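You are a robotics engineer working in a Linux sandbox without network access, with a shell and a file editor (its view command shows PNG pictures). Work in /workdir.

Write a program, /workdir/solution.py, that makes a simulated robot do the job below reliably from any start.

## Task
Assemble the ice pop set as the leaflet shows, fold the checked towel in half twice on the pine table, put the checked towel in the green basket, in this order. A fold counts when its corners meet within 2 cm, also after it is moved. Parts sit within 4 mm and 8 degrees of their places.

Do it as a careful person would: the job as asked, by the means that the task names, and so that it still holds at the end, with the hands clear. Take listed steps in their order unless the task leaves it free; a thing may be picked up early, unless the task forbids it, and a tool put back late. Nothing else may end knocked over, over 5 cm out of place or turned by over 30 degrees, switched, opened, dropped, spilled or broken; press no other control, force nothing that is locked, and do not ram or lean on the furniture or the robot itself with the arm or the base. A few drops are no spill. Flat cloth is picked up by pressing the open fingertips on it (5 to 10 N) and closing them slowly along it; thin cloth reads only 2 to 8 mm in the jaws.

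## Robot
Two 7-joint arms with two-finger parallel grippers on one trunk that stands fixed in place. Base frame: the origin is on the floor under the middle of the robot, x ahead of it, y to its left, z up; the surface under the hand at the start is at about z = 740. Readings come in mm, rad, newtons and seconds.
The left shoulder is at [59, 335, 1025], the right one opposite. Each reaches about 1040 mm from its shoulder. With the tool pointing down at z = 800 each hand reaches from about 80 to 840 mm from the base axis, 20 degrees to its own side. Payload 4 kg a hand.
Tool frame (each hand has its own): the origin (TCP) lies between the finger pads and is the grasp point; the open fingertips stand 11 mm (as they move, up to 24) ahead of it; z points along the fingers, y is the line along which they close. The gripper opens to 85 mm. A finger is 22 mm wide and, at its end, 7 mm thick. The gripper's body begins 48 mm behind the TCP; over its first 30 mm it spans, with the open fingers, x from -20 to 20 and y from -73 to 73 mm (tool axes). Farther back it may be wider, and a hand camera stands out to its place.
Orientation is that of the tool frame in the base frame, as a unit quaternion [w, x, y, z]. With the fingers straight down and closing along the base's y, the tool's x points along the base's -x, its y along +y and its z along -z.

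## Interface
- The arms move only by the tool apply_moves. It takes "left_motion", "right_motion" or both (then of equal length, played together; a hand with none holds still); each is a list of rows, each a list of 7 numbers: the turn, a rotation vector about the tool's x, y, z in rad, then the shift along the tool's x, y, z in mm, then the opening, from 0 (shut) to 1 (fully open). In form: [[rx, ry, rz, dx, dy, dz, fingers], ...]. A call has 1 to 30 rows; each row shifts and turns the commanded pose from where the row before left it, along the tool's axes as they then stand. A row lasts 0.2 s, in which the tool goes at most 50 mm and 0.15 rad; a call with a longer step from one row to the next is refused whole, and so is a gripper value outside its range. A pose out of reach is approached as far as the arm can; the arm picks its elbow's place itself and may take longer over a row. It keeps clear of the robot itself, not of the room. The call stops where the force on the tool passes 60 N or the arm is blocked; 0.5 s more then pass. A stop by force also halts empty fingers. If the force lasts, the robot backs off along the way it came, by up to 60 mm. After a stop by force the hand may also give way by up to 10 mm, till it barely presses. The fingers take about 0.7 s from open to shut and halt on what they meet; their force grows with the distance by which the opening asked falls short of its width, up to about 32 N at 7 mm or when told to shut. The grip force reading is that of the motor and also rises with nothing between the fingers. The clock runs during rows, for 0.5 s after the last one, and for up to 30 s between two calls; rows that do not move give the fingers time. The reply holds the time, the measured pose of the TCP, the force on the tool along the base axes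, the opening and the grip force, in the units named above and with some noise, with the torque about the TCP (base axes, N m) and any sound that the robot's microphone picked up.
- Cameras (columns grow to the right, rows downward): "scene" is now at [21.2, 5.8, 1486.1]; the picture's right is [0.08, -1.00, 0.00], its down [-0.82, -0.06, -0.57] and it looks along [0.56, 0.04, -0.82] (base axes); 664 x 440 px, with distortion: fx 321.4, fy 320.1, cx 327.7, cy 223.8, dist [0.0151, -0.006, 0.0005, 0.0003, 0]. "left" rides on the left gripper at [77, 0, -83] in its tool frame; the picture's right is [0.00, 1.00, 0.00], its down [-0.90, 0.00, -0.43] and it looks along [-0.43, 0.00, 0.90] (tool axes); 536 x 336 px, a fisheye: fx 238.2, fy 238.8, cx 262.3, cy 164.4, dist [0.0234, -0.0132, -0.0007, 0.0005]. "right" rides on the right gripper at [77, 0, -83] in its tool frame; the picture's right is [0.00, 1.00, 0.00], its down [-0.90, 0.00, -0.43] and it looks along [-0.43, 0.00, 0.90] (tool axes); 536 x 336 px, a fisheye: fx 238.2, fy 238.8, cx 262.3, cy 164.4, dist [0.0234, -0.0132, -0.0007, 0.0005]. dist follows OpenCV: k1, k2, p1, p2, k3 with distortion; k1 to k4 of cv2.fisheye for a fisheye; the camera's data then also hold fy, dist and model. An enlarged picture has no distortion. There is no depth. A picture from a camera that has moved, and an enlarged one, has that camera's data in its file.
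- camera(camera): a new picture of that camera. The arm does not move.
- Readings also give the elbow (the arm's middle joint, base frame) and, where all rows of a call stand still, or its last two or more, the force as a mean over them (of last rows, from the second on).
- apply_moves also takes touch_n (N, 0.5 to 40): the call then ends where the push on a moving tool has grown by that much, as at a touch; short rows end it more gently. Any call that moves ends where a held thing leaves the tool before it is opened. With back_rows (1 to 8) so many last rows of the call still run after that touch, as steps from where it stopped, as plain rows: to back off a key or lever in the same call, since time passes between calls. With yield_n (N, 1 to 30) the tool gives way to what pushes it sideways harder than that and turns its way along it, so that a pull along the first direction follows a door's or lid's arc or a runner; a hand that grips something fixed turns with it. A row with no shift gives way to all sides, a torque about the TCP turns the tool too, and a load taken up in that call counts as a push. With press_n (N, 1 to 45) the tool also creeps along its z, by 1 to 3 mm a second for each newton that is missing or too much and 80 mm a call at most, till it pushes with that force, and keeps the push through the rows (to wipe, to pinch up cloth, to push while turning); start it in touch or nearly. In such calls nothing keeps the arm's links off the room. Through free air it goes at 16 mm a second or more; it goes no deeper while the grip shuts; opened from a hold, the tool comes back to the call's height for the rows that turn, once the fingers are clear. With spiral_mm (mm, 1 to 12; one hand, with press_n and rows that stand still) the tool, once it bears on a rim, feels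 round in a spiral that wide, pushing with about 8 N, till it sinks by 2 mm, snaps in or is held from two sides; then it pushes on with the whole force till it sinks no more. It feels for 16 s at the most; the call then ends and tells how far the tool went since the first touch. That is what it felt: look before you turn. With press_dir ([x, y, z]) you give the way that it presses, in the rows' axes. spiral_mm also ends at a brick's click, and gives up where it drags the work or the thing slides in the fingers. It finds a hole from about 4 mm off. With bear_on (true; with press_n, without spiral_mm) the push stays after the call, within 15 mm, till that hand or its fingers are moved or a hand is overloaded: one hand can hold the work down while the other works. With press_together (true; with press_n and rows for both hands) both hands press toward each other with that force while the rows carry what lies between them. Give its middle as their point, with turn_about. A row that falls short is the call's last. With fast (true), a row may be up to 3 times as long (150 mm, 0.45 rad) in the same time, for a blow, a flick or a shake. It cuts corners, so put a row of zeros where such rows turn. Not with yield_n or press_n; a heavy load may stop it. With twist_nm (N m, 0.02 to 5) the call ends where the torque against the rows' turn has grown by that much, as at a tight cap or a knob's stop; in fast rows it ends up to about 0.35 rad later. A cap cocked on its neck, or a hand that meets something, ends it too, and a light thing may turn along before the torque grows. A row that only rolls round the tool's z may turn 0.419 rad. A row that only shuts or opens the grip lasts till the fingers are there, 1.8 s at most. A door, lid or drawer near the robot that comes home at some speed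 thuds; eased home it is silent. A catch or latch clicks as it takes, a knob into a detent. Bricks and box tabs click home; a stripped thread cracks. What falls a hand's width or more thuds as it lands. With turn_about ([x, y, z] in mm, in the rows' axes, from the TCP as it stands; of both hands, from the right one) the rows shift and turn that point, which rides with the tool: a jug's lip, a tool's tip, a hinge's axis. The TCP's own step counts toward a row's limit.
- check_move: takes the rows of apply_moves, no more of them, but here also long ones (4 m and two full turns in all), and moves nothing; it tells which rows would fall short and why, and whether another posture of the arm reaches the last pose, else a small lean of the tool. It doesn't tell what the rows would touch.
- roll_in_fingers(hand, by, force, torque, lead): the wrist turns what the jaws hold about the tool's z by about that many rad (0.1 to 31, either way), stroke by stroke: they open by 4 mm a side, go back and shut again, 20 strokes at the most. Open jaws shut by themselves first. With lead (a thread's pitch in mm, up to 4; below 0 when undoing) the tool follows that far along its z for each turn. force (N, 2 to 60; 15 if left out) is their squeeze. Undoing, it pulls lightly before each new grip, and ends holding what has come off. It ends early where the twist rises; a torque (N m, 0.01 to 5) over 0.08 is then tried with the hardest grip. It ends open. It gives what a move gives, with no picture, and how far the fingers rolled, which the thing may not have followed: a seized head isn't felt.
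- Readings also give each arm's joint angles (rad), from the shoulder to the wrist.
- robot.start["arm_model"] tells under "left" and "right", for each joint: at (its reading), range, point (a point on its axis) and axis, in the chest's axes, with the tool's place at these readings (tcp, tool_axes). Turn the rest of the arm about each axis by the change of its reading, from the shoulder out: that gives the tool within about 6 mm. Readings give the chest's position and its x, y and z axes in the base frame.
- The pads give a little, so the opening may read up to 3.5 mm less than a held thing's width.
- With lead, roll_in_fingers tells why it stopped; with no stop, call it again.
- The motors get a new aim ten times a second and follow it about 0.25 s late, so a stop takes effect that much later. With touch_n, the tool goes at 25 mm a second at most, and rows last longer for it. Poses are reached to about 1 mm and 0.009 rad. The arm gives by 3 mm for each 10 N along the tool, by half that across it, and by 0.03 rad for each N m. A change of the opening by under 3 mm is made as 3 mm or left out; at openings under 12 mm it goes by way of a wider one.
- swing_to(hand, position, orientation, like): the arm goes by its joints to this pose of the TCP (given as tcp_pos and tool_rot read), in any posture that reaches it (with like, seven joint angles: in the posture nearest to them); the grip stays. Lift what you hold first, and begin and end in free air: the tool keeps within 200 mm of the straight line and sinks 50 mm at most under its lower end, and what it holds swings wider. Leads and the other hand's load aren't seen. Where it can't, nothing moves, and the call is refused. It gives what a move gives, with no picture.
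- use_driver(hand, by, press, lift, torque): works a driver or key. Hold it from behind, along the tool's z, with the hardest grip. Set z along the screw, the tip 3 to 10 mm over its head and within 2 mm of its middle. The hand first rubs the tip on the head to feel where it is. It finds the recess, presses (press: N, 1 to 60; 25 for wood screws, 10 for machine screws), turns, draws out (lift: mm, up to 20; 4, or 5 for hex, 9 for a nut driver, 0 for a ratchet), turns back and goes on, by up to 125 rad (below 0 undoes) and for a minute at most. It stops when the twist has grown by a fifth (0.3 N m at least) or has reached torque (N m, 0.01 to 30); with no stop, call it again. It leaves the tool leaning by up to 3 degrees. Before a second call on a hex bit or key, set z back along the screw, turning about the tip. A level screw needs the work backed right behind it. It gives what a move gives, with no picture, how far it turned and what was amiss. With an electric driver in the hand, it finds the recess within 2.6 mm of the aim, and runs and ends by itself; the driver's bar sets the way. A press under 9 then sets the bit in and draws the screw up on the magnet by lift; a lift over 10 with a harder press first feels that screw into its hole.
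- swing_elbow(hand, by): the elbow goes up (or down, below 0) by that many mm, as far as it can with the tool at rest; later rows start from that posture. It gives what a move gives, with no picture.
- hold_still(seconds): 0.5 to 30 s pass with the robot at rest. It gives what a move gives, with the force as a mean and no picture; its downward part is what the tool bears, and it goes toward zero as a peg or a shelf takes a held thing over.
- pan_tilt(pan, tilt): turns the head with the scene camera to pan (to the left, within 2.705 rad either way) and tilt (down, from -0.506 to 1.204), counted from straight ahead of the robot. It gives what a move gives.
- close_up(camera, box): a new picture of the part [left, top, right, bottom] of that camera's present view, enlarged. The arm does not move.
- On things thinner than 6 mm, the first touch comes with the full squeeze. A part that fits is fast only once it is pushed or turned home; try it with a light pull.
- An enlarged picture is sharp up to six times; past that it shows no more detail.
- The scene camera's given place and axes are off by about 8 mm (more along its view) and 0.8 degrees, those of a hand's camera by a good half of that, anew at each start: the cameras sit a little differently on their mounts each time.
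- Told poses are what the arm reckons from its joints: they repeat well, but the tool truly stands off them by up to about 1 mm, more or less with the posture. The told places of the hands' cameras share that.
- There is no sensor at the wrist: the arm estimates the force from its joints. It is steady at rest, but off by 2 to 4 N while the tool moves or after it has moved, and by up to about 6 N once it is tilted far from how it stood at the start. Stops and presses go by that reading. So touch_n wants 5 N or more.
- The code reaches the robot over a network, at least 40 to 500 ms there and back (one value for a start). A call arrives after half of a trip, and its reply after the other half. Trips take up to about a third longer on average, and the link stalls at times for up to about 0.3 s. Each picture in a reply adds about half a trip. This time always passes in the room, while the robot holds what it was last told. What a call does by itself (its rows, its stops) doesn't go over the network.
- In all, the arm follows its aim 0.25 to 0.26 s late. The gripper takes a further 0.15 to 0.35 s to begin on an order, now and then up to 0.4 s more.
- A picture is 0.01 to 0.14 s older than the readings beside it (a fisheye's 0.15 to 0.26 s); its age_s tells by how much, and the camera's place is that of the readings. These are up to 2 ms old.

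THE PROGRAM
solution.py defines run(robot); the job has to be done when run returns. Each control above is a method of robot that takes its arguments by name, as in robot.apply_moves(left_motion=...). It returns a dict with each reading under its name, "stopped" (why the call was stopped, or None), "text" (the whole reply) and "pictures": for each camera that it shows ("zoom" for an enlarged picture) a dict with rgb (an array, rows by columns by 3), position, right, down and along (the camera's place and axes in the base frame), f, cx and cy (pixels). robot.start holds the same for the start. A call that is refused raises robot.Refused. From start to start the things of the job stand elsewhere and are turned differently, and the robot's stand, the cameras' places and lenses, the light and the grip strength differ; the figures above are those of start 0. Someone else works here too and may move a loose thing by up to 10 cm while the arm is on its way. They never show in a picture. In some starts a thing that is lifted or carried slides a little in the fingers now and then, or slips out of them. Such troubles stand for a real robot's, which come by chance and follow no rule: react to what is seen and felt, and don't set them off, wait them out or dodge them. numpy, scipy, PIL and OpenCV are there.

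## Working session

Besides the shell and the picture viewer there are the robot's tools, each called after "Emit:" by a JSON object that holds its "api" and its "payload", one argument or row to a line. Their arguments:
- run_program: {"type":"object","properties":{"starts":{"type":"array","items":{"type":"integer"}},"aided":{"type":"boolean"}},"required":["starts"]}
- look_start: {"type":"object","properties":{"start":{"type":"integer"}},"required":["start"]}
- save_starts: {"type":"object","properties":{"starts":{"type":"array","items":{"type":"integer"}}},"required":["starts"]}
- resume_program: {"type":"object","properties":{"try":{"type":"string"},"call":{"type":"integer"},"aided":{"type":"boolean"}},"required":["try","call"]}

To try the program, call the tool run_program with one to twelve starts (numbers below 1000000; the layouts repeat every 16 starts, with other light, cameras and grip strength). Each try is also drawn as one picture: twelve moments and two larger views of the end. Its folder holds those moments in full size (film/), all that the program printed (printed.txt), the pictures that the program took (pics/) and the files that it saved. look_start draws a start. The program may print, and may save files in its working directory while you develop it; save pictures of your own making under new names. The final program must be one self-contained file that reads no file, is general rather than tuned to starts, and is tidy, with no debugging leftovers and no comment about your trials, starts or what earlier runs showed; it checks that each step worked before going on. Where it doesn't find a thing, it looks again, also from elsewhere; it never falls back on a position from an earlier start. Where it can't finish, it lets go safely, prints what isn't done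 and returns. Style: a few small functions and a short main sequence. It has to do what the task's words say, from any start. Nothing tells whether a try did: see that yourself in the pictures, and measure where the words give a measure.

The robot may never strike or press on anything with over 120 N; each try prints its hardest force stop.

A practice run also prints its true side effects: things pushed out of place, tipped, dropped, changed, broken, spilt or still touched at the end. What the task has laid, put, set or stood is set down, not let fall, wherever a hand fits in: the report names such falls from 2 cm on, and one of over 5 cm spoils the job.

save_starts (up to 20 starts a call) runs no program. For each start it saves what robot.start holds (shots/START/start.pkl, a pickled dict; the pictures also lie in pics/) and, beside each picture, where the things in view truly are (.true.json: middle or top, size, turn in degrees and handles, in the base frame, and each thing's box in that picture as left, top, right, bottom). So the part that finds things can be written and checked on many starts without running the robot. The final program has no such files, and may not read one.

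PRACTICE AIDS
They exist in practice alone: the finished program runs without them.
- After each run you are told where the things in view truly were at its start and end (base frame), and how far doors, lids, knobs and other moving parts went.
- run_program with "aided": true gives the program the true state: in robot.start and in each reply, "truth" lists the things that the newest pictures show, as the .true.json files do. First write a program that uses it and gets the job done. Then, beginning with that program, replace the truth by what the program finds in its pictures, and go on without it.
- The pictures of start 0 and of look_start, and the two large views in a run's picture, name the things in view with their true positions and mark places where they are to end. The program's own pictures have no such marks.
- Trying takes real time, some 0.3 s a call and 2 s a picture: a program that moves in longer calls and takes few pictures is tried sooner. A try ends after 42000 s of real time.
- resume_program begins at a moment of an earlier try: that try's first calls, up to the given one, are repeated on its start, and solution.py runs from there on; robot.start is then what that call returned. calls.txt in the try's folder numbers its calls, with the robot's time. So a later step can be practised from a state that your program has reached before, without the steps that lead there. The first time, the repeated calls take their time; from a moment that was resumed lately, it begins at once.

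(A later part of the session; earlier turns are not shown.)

View /workdir/pics/a.png

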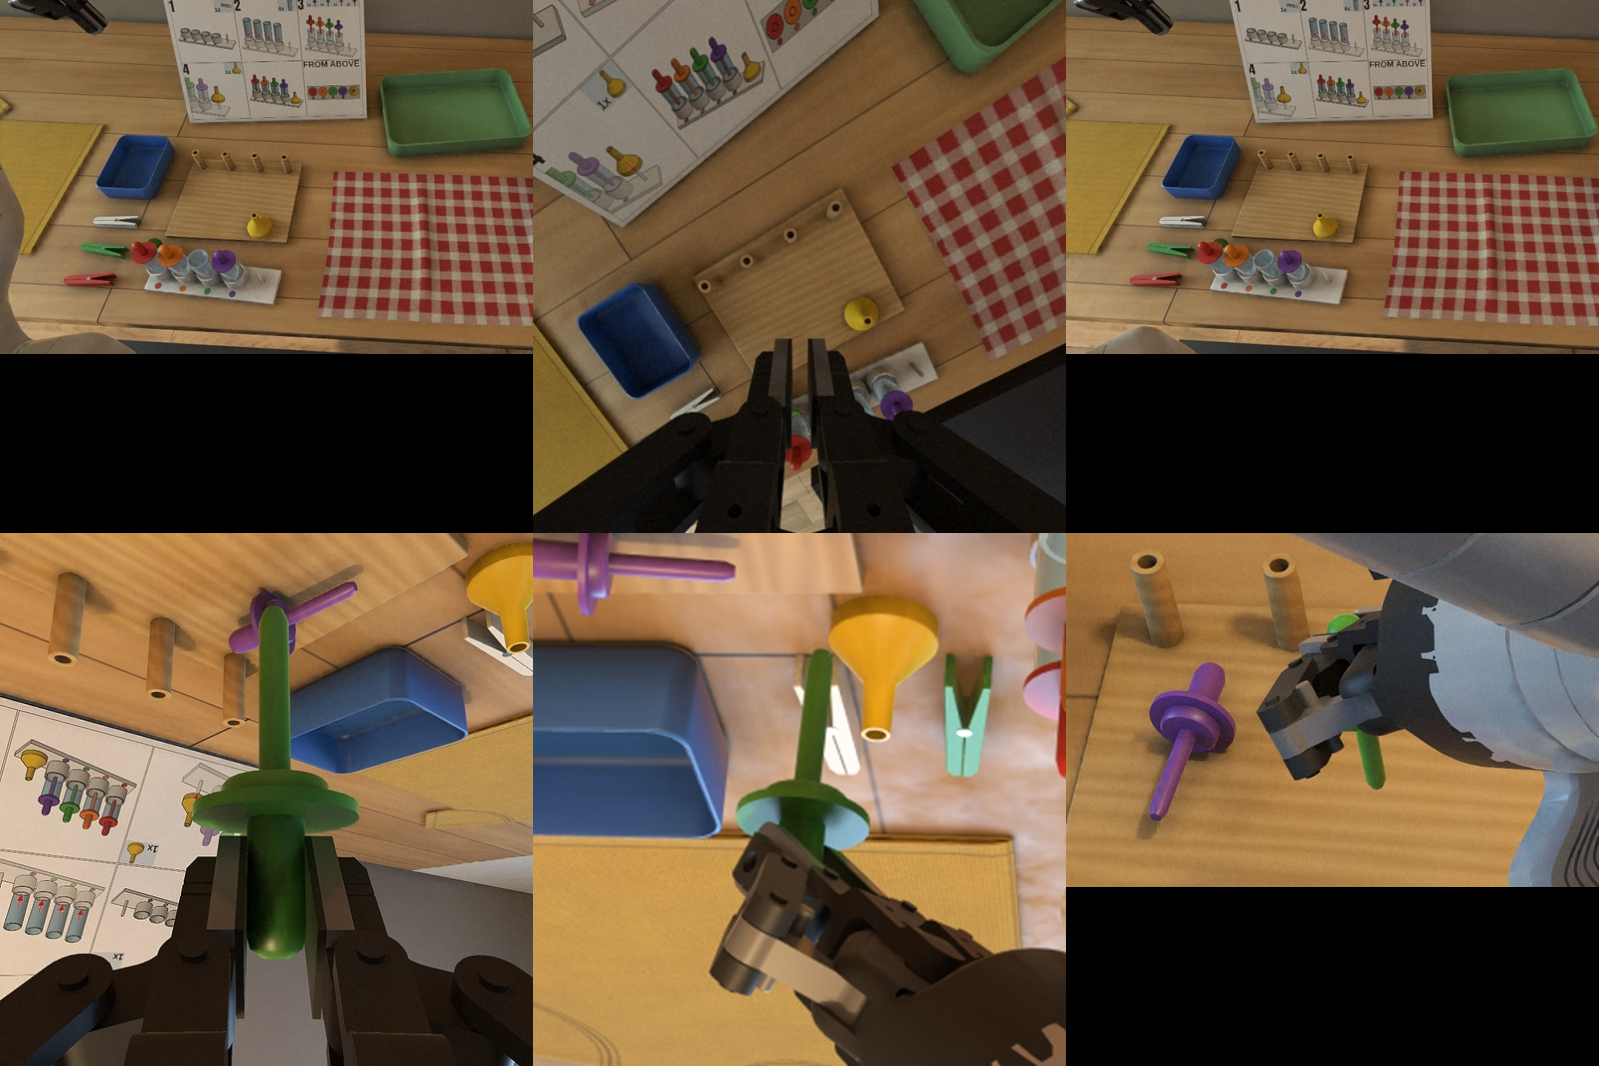

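```bash
cd /workdir && ls -la . src dev runs
```

```text
.:
total 120
drwxr-xr-x  9 agent agent  4096 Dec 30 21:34 .
drwxr-xr-x 22 root  root   4096 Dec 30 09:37 ..
drwxr-xr-x  2 agent agent  4096 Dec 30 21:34 __pycache__
drwxr-xr-x  2 agent agent  4096 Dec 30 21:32 dev
-rwxr-xr-x  1 agent agent   236 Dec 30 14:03 last.sh
-rwxr-xr-x  1 agent agent   193 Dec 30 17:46 mk.sh
-rw-r--r--  1 agent agent   532 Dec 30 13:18 mont.py
drwxr-xr-x  2 agent agent  4096 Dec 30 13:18 pics
drwxr-xr-x 58 agent agent  4096 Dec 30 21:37 runs
drwxr-xr-x 18 agent agent  4096 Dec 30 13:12 shots
-rw-r--r--  1 agent agent 56320 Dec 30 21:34 solution.py
drwxr-xr-x  2 agent agent  4096 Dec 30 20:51 src
drwxr-xr-x  3 agent agent  4096 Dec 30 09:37 start0
-rw-r--r--  1 agent agent   706 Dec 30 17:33 tagpics.py
-rw-r--r--  1 agent agent   902 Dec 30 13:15 truth.py

dev:
total 112
drwxr-xr-x 2 agent agent 4096 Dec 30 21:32 .
drwxr-xr-x 9 agent agent 4096 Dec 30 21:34 ..
-rw-r--r-- 1 agent agent  604 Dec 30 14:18 base.py
-rw-r--r-- 1 agent agent 3137 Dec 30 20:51 data.py
-rw-r--r-- 1 agent agent 1568 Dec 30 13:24 e1.py
-rw-r--r-- 1 agent agent 2304 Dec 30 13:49 e2.py
-rw-r--r-- 1 agent agent 1960 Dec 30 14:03 e3.py
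-rw-r--r-- 1 agent agent 3285 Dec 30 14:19 e4.py
-rw-r--r-- 1 agent agent 1032 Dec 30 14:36 e5.py
-rw-r--r-- 1 agent agent 4717 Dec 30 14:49 e6.py
-rw-r--r-- 1 agent agent 8615 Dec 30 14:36 exp_base.py
-rw-r--r-- 1 agent agent 4670 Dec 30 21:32 hooks.py
-rw-r--r-- 1 agent agent 1950 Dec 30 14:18 kin.py
-rw-r--r-- 1 agent agent 1360 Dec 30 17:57 s1.py
-rw-r--r-- 1 agent agent  158 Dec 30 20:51 s2.py
-rw-r--r-- 1 agent agent  330 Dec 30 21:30 show.py
-rw-r--r-- 1 agent agent  214 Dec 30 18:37 t_all.sh
-rw-r--r-- 1 agent agent  395 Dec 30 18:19 t_cal.py
-rw-r--r-- 1 agent agent  599 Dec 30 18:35 t_crop.py
-rw-r--r-- 1 agent agent 1099 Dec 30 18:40 t_find.py
-rw-r--r-- 1 agent agent 1060 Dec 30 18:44 t_obs.py
-rw-r--r-- 1 agent agent 1205 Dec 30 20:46 t_plan.py
-rw-r--r-- 1 agent agent 1315 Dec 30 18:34 t_prof.py
-rw-r--r-- 1 agent agent  930 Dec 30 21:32 t_stock.py

runs:
total 232
drwxr-xr-x 58 agent agent 4096 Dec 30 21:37 .
drwxr-xr-x  9 agent agent 4096 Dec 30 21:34 ..
drwxr-xr-x  4 agent agent 4096 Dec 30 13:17 002_start1
drwxr-xr-x  4 agent agent 4096 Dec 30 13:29 003_start1
drwxr-xr-x  4 agent agent 4096 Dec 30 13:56 004_start1
drwxr-xr-x  4 agent agent 4096 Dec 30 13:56 004_start6
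drwxr-xr-x  4 agent agent 4096 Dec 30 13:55 004_start7
drwxr-xr-x  4 agent agent 4096 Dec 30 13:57 004_start9
drwxr-xr-x  4 agent agent 4096 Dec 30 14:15 005_start1
drwxr-xr-x  4 agent agent 4096 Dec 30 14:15 005_start6
drwxr-xr-x  4 agent agent 4096 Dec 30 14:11 005_start7
drwxr-xr-x  4 agent agent 4096 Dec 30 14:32 006_start11
drwxr-xr-x  4 agent agent 4096 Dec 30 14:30 006_start15
drwxr-xr-x  4 agent agent 4096 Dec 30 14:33 006_start2
drwxr-xr-x  4 agent agent 4096 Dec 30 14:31 006_start6
drwxr-xr-x  4 agent agent 4096 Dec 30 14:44 007_start6
drwxr-xr-x  4 agent agent 4096 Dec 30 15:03 008_start1
drwxr-xr-x  4 agent agent 4096 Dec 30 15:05 008_start10
drwxr-xr-x  4 agent agent 4096 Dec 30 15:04 008_start11
drwxr-xr-x  4 agent agent 4096 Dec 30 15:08 008_start15
drwxr-xr-x  4 agent agent 4096 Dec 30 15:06 008_start2
drwxr-xr-x  4 agent agent 4096 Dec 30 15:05 008_start3
drwxr-xr-x  4 agent agent 4096 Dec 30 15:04 008_start4
drwxr-xr-x  4 agent agent 4096 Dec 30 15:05 008_start5
drwxr-xr-x  4 agent agent 4096 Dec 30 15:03 008_start6
drwxr-xr-x  4 agent agent 4096 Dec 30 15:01 008_start9
drwxr-xr-x  4 agent agent 4096 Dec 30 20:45 009_start0
drwxr-xr-x  4 agent agent 4096 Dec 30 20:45 009_start7
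drwxr-xr-x  4 agent agent 4096 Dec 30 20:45 010_start16
drwxr-xr-x  4 agent agent 4096 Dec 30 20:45 010_start17
drwxr-xr-x  4 agent agent 4096 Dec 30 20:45 010_start18
drwxr-xr-x  4 agent agent 4096 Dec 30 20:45 010_start20
drwxr-xr-x  4 agent agent 4096 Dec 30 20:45 010_start21
drwxr-xr-x  4 agent agent 4096 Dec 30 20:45 010_start23
drwxr-xr-x  4 agent agent 4096 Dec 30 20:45 010_start24
drwxr-xr-x  4 agent agent 4096 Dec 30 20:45 010_start25
drwxr-xr-x  4 agent agent 4096 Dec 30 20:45 010_start27
drwxr-xr-x  4 agent agent 4096 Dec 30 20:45 010_start28
drwxr-xr-x  4 agent agent 4096 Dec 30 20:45 010_start29
drwxr-xr-x  4 agent agent 4096 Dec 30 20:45 010_start30
drwxr-xr-x  4 agent agent 4096 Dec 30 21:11 011_start32
drwxr-xr-x  4 agent agent 4096 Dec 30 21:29 011_start35
drwxr-xr-x  4 agent agent 4096 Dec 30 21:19 011_start36
drwxr-xr-x  4 agent agent 4096 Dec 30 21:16 011_start39
drwxr-xr-x  4 agent agent 4096 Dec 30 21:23 011_start41
drwxr-xr-x  4 agent agent 4096 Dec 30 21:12 011_start45
drwxr-xr-x  4 agent agent 4096 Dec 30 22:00 012_start33
drwxr-xr-x  4 agent agent 4096 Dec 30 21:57 012_start34
drwxr-xr-x  4 agent agent 4096 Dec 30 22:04 012_start37
drwxr-xr-x  4 agent agent 4096 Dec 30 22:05 012_start38
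drwxr-xr-x  4 agent agent 4096 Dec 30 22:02 012_start40
drwxr-xr-x  4 agent agent 4096 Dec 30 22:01 012_start42
drwxr-xr-x  4 agent agent 4096 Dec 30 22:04 012_start43
drwxr-xr-x  4 agent agent 4096 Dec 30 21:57 012_start44
drwxr-xr-x  4 agent agent 4096 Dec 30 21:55 012_start46
drwxr-xr-x  4 agent agent 4096 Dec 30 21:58 012_start47
drwxr-xr-x  4 agent agent 4096 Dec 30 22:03 012_start51
drwxr-xr-x  4 agent agent 4096 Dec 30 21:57 012_start61

src:
total 80
drwxr-xr-x 2 agent agent 4096 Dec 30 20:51 .
drwxr-xr-x 9 agent agent 4096 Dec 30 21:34 ..
-rw-r--r-- 1 agent agent 1800 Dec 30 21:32 a_base.py
-rw-r--r-- 1 agent agent 2760 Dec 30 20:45 b_kin.py
-rw-r--r-- 1 agent agent 7463 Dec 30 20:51 c_rig.py
-rw-r--r-- 1 agent agent 4348 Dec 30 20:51 d_calib.py
-rw-r--r-- 1 agent agent 8218 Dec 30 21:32 e_shapes.py
-rw-r--r-- 1 agent agent 9199 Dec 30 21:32 f_find.py
-rw-r--r-- 1 agent agent 8575 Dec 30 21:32 g_plan.py
-rw-r--r-- 1 agent agent 9129 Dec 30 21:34 h_assemble.py
```

```bash
cd /workdir && wc -l src/* && cat src/a_base.py src/b_kin.py src/c_rig.py
```

```text
   70 src/a_base.py
   57 src/b_kin.py
  157 src/c_rig.py
   80 src/d_calib.py
  167 src/e_shapes.py
  183 src/f_find.py
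  184 src/g_plan.py
  221 src/h_assemble.py
 1119 total
"""Assembles the ice pop set, folds the checked towel twice and lays it in the green basket.

Lengths are in mm, angles in rad and forces in N. A pose is a pair (position, rotation matrix).
"""
from dataclasses import dataclass, replace
from functools import cache, partial
from itertools import islice

import cv2
import numpy as np
from scipy import ndimage
from scipy.optimize import least_squares
from scipy.spatial import ConvexHull, KDTree
from scipy.spatial.transform import Rotation

UP = np.array([0.0, 0.0, 1.0])
TABLE = 740.0


class Unfinished(Exception):
    """A step could not be done."""


class Mishap(Exception):
    """Something was not as expected; the step is tried again after a new look."""


# ---------------------------------------------------------------- geometry

def norm(v):
    return np.linalg.norm(v, axis=-1)


def unit(v):
    v = np.asarray(v, float)
    return v / np.maximum(norm(v), 1e-9)[..., None]


def turn(rotation_vector):
    return Rotation.from_rotvec(rotation_vector).as_matrix()


def turn_of(matrix):
    return Rotation.from_matrix(matrix).as_rotvec()


def turn_onto(a, b):
    """The smallest rotation vector that takes the unit vector a to b."""
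    return unit(np.cross(a, b)) * np.arctan2(norm(np.cross(a, b)), a @ b)


def heading(angle):
    angle = np.asarray(angle, float)
    return np.stack([np.cos(angle), np.sin(angle), 0 * angle], axis=-1)


def frame(z, y):
    """The rotation whose z axis is z and whose y axis is nearest to y."""
    z = unit(z)
    x = unit(np.cross(y, z))
    return np.stack(np.broadcast_arrays(x, np.cross(z, x), z), axis=-1)


def shifted(pose, by):
    return pose[0] + by, pose[1]


def backed(pose, by):
    """The pose drawn back along the fingers."""
    return pose[0] - by * pose[1][..., 2], pose[1]


# ---------------------------------------------------------------- the arms

UPPER_ARM, FOREARM, WRIST_TO_TCP = 420.8, 314.4, 309.5
JOINT_LOW = np.array([-1.9, -0.9, -3.05, 0.035, -2.6, 0.12, -2.95])
JOINT_HIGH = np.array([1.9, 2.2, 3.05, 2.53, 2.6, 2.04, 2.95])
SIDE = {"left": 1.0, "right": -1.0}
FULL_OPENING = 85.0
CAMERA_ON_HAND = np.array([77.0, 0.0, -83.0])


def posture(hand, p, R):
    """Joint angles with the elbow up for N tool poses, and the room left to their limits."""
    p, R, side = np.reshape(p, (-1, 3)), np.reshape(R, (-1, 3, 3)), SIDE[hand]
    reach = p - WRIST_TO_TCP * R[:, :, 2] - [60.0, 335.0 * side, 1025.0]
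    length = norm(reach)
    lift = np.arccos(np.clip((UPPER_ARM**2 - FOREARM**2 + length**2) / (2 * length * UPPER_ARM), -1, 1))
    bend = np.arccos(np.clip((length**2 - UPPER_ARM**2 - FOREARM**2) / (2 * FOREARM * UPPER_ARM), -1, 1))
    swivel, lean = np.arctan2(reach[:, 1], reach[:, 0]), np.arccos(reach[:, 2] / length) - lift
    forearm = Rotation.from_euler("ZY", np.column_stack([swivel, lean + bend])).as_matrix()
    wrist = forearm.transpose(0, 2, 1) @ R * [-1, -1, 1]
    q = np.column_stack([
        -side * swivel, lean, 0 * lean, bend, side * np.arctan2(wrist[:, 1, 2], wrist[:, 0, 2]),
        np.arccos(np.clip(wrist[:, 2, 2], -1, 1)), side * np.arctan2(wrist[:, 2, 1], -wrist[:, 2, 0])])
    room = np.minimum(q - JOINT_LOW, JOINT_HIGH - q).min(axis=1)
    return q, np.minimum(room, (UPPER_ARM + FOREARM - 6 - length) / 60)


def fingertip(opening):
    """How far the fingertips stand ahead of the TCP."""
    return np.sqrt(57.15**2 - (opening / 2 - 6) ** 2) - 33


def between(a, b, step=45.0):
    """Poses one row apart on the straight way from a to b."""
    swing = turn_of(a[1].T @ b[1])
    rows = int(max(norm(b[0] - a[0]) / step, norm(swing) / 0.14)) + 1
    return [(a[0] + (b[0] - a[0]) * t, a[1] @ turn(swing * t)) for t in np.arange(1, rows + 1) / rows]


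def sweep(hand, a, b):
    """Poses on the straight way from a to b, turned as evenly moving joints would turn the tool."""
    first, last = (posture(hand, *pose)[0][0] for pose in (a, b))
    side, poses = SIDE[hand], []
    for t in (0.2, 0.4, 0.6, 0.8):
        q = first + (last - first) * t
        arm = Rotation.from_euler("ZY", [-side * q[0], q[1] + q[3]])
        wrist = Rotation.from_euler("ZYZ", [side * q[4], q[5], side * q[6]])
        poses.append((a[0] + (b[0] - a[0]) * t, (arm * wrist).as_matrix() * [-1, -1, 1]))
    return [*poses, b]


def viewpoint(eye, target, azimuth):
    """The tool pose that puts the hand's camera at eye, on that side of the hand, facing target."""
    R = frame(np.subtract(target, eye), -np.cross(UP, heading(azimuth))) @ turn([0, 0.2, 0])
    return eye - R @ CAMERA_ON_HAND, R


# ---------------------------------------------------------------- moving and looking

class View:
    """An undistorted picture with its camera, whose told place can be corrected."""

    def __init__(self, camera, picture, mount, error, hands):
        self.camera, self.mount, self.rgb = camera, mount, picture["rgb"]
        self.hands = [p + box(*part) @ R.T for p, R, opening in hands for part in gripper(opening)[:9]]
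        self.likeness = cache(partial(likeness, self.rgb))
        self.f, self.centre = picture["f"], np.array([picture["cx"], picture["cy"]])
        self.told_eye = np.array(picture["position"], float)
        self.told_axes = np.column_stack([picture[k] for k in ("right", "down", "along")])
        self.size = np.array(self.rgb.shape[1::-1])
        self.correct(error)

    def correct(self, error):
        self.eye = self.told_eye + self.mount @ error[:3]
        self.axes = turn(self.mount @ error[3:]) @ self.told_axes

    def project(self, points):
        local = (points - self.eye) @ self.axes
        return self.centre + self.f * local[..., :2] / np.maximum(local[..., 2:], 1.0)

    def rays(self, pixels):
        flat = (pixels - self.centre) / self.f
        return unit(np.concatenate([flat, np.ones_like(flat[..., :1])], axis=-1) @ self.axes.T)

    def on_level(self, pixels, z):
        rays = self.rays(pixels)
        return self.eye + rays * ((z - self.eye[2]) / rays[..., 2])[..., None]

    def shows(self, points, border=1):
        pixels = self.project(points)
        return ((pixels > border) & (pixels < self.size - 1 - border)).all(axis=-1)

    def read(self, image, points):
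        return sample(image, self.project(points))


def sample(image, pixels):
    """The image's values at these pixel positions, interpolated."""
    flat = pixels.reshape(-1, 2).astype(np.float32)
    padded = np.zeros((len(flat) // 1024 + 1, 1024, 2), np.float32)
    padded.reshape(-1, 2)[:len(flat)] = flat
    values = cv2.remap(image, padded, None, cv2.INTER_LINEAR, borderMode=cv2.BORDER_CONSTANT)
    values = values.reshape(-1, *image.shape[2:])[:len(flat)]
    return values.reshape(pixels.shape[:-1] + image.shape[2:])


class Rig:
    """The robot, with the poses last asked of its hands and the errors of its cameras."""

    def __init__(self, robot):
        self.robot, self.state = robot, robot.start
        self.aim = {hand: self.pose(hand) for hand in SIDE}
        self.opening = {hand: FULL_OPENING for hand in SIDE}
        self.lens = dict(robot.start["pictures"])
        self.error = {camera: np.zeros(6) for camera in self.lens}

    def call(self, control, **arguments):
        reply = getattr(self.robot, control)(**arguments)
        if "left_tcp_pos" in reply:
            self.state = reply
        return reply

    def pose(self, hand):
        w, x, y, z = self.state[hand + "_tool_rot"]
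        return np.array(self.state[hand + "_tcp_pos"]), Rotation.from_quat([x, y, z, w]).as_matrix()

    def width(self, hand):
        return self.state[hand + "_gripper_width"]

    def force(self, hand):
        return np.array(self.state[hand + "_ft_force"])

    def rows(self, hand, way, openings=None):
        rows, (p0, R0) = [], self.aim[hand]
        for (p, R), opening in zip(way, openings or [self.opening[hand]] * len(way)):
            rows.append([*map(float, turn_of(R0.T @ R)), *map(float, R0.T @ (p - p0)),
                         float(opening) / FULL_OPENING])
            p0, R0 = p, R
        return rows

    def follow(self, ways, openings=None, **options):
        """Plays one row for each pose in ways, a list for each hand. False if that was cut short."""
        rows = {hand: self.rows(hand, way, openings) for hand, way in ways.items()}
        for first in range(0, len(next(iter(rows.values()))), 30):
            motions = {hand + "_motion": rows[hand][first:first + 30] for hand in ways}
            reply = self.call("apply_moves", **motions, **options)
            for hand in ways:
                self.opening[hand] = motions[hand + "_motion"][-1][6] * FULL_OPENING
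            if reply["stopped"] or "out of reach" in reply["text"]:
                self.aim.update({hand: self.pose(hand) for hand in ways})
                return False
        self.aim.update({hand: way[-1] for hand, way in ways.items()})
        return True

    def route(self, hand, poses, step=45.0):
        stops = [self.aim[hand], *poses]
        return [pose for a, b in zip(stops, stops[1:]) for pose in between(a, b, step)]

    def move(self, hand, *poses, step=45.0, **options):
        """Goes in straight lines through the poses. False if that was cut short."""
        way = self.route(hand, poses, step)
        return self.follow({hand: way + way[-1:]}, **options)

    def go(self, hand, *poses, **options):
        if not self.move(hand, *poses, **options):
            raise Mishap(f"the {hand} hand was stopped ({self.state['stopped'] or 'out of reach'})")

    def grip(self, hand, *openings):
        return self.follow({hand: [self.aim[hand]] * len(openings)}, list(openings))

    def reaches(self, hand, poses):
        """Whether the arm could go in straight lines through the poses."""
        way = self.route(hand, poses)
        rows = self.rows(hand, way[::-(len(way) // 30 + 1)][::-1])
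        return "every row is in reach" in self.call("check_move", **{hand + "_motion": rows})["text"]

    def travel(self, hand, pose):
        """Goes to a pose in free air, turning the way that the wrist allows."""
        joints, now = posture(hand, *pose)[0][0], self.state[hand + "_joint angles"]
        poses = sweep(hand, self.aim[hand], pose)
        if now[1] > -0.9 and now[5] > 0 and self.reaches(hand, poses):
            return self.go(hand, *poses)
        x, y, z, w = map(float, Rotation.from_matrix(pose[1]).as_quat())
        self.call("swing_to", hand=hand, position=list(map(float, pose[0])),
                  orientation=[w, x, y, z], like=list(map(float, joints)))
        self.aim[hand] = pose

    def face_table(self):
        self.call("pan_tilt", pan=0.05, tilt=0.95)
        self.lens["scene"] = self.call("camera", camera="scene")["pictures"]["scene"]

    def look(self, camera, point, radius):
        """A picture from that camera, as it stands, of what lies within radius of point."""
        lens = self.lens[camera]
        eye = lens["position"]
        axes = np.column_stack([lens[k] for k in ("right", "down", "along")])
        mount = np.eye(3)
        if camera in SIDE:
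            p, mount = self.pose(camera)
            eye, axes = p + mount @ CAMERA_ON_HAND, mount @ frame([-0.43, 0, 0.9], [-0.9, 0, -0.43])
        x, y, depth = (point - eye) @ axes
        depth = max(depth, 0.3 * np.hypot(x, y))
        corners = (np.array([[-1, -1], [1, -1], [1, 1], [-1, 1]]) * radius + [x, y]) / depth
        if camera in SIDE:
            corners = unit(corners) * np.arctan(norm(corners))[:, None]
        u, v = (corners * lens["f"] + [lens["cx"], lens["cy"]]).T
        size = np.array(lens["rgb"].shape[1::-1])
        low = np.clip([max(u[0], u[3]), max(v[0], v[1])], 0, size - 24)
        high = np.clip([min(u[1], u[2]), min(v[2], v[3])], low + 24, size)
        reply = self.call("close_up", camera=camera, box=[*map(float, low), *map(float, high)])
        hands = [(*self.pose(hand), self.width(hand)) for hand in SIDE]
        return View(camera, reply["pictures"]["zoom"], mount, self.error[camera], hands)
```

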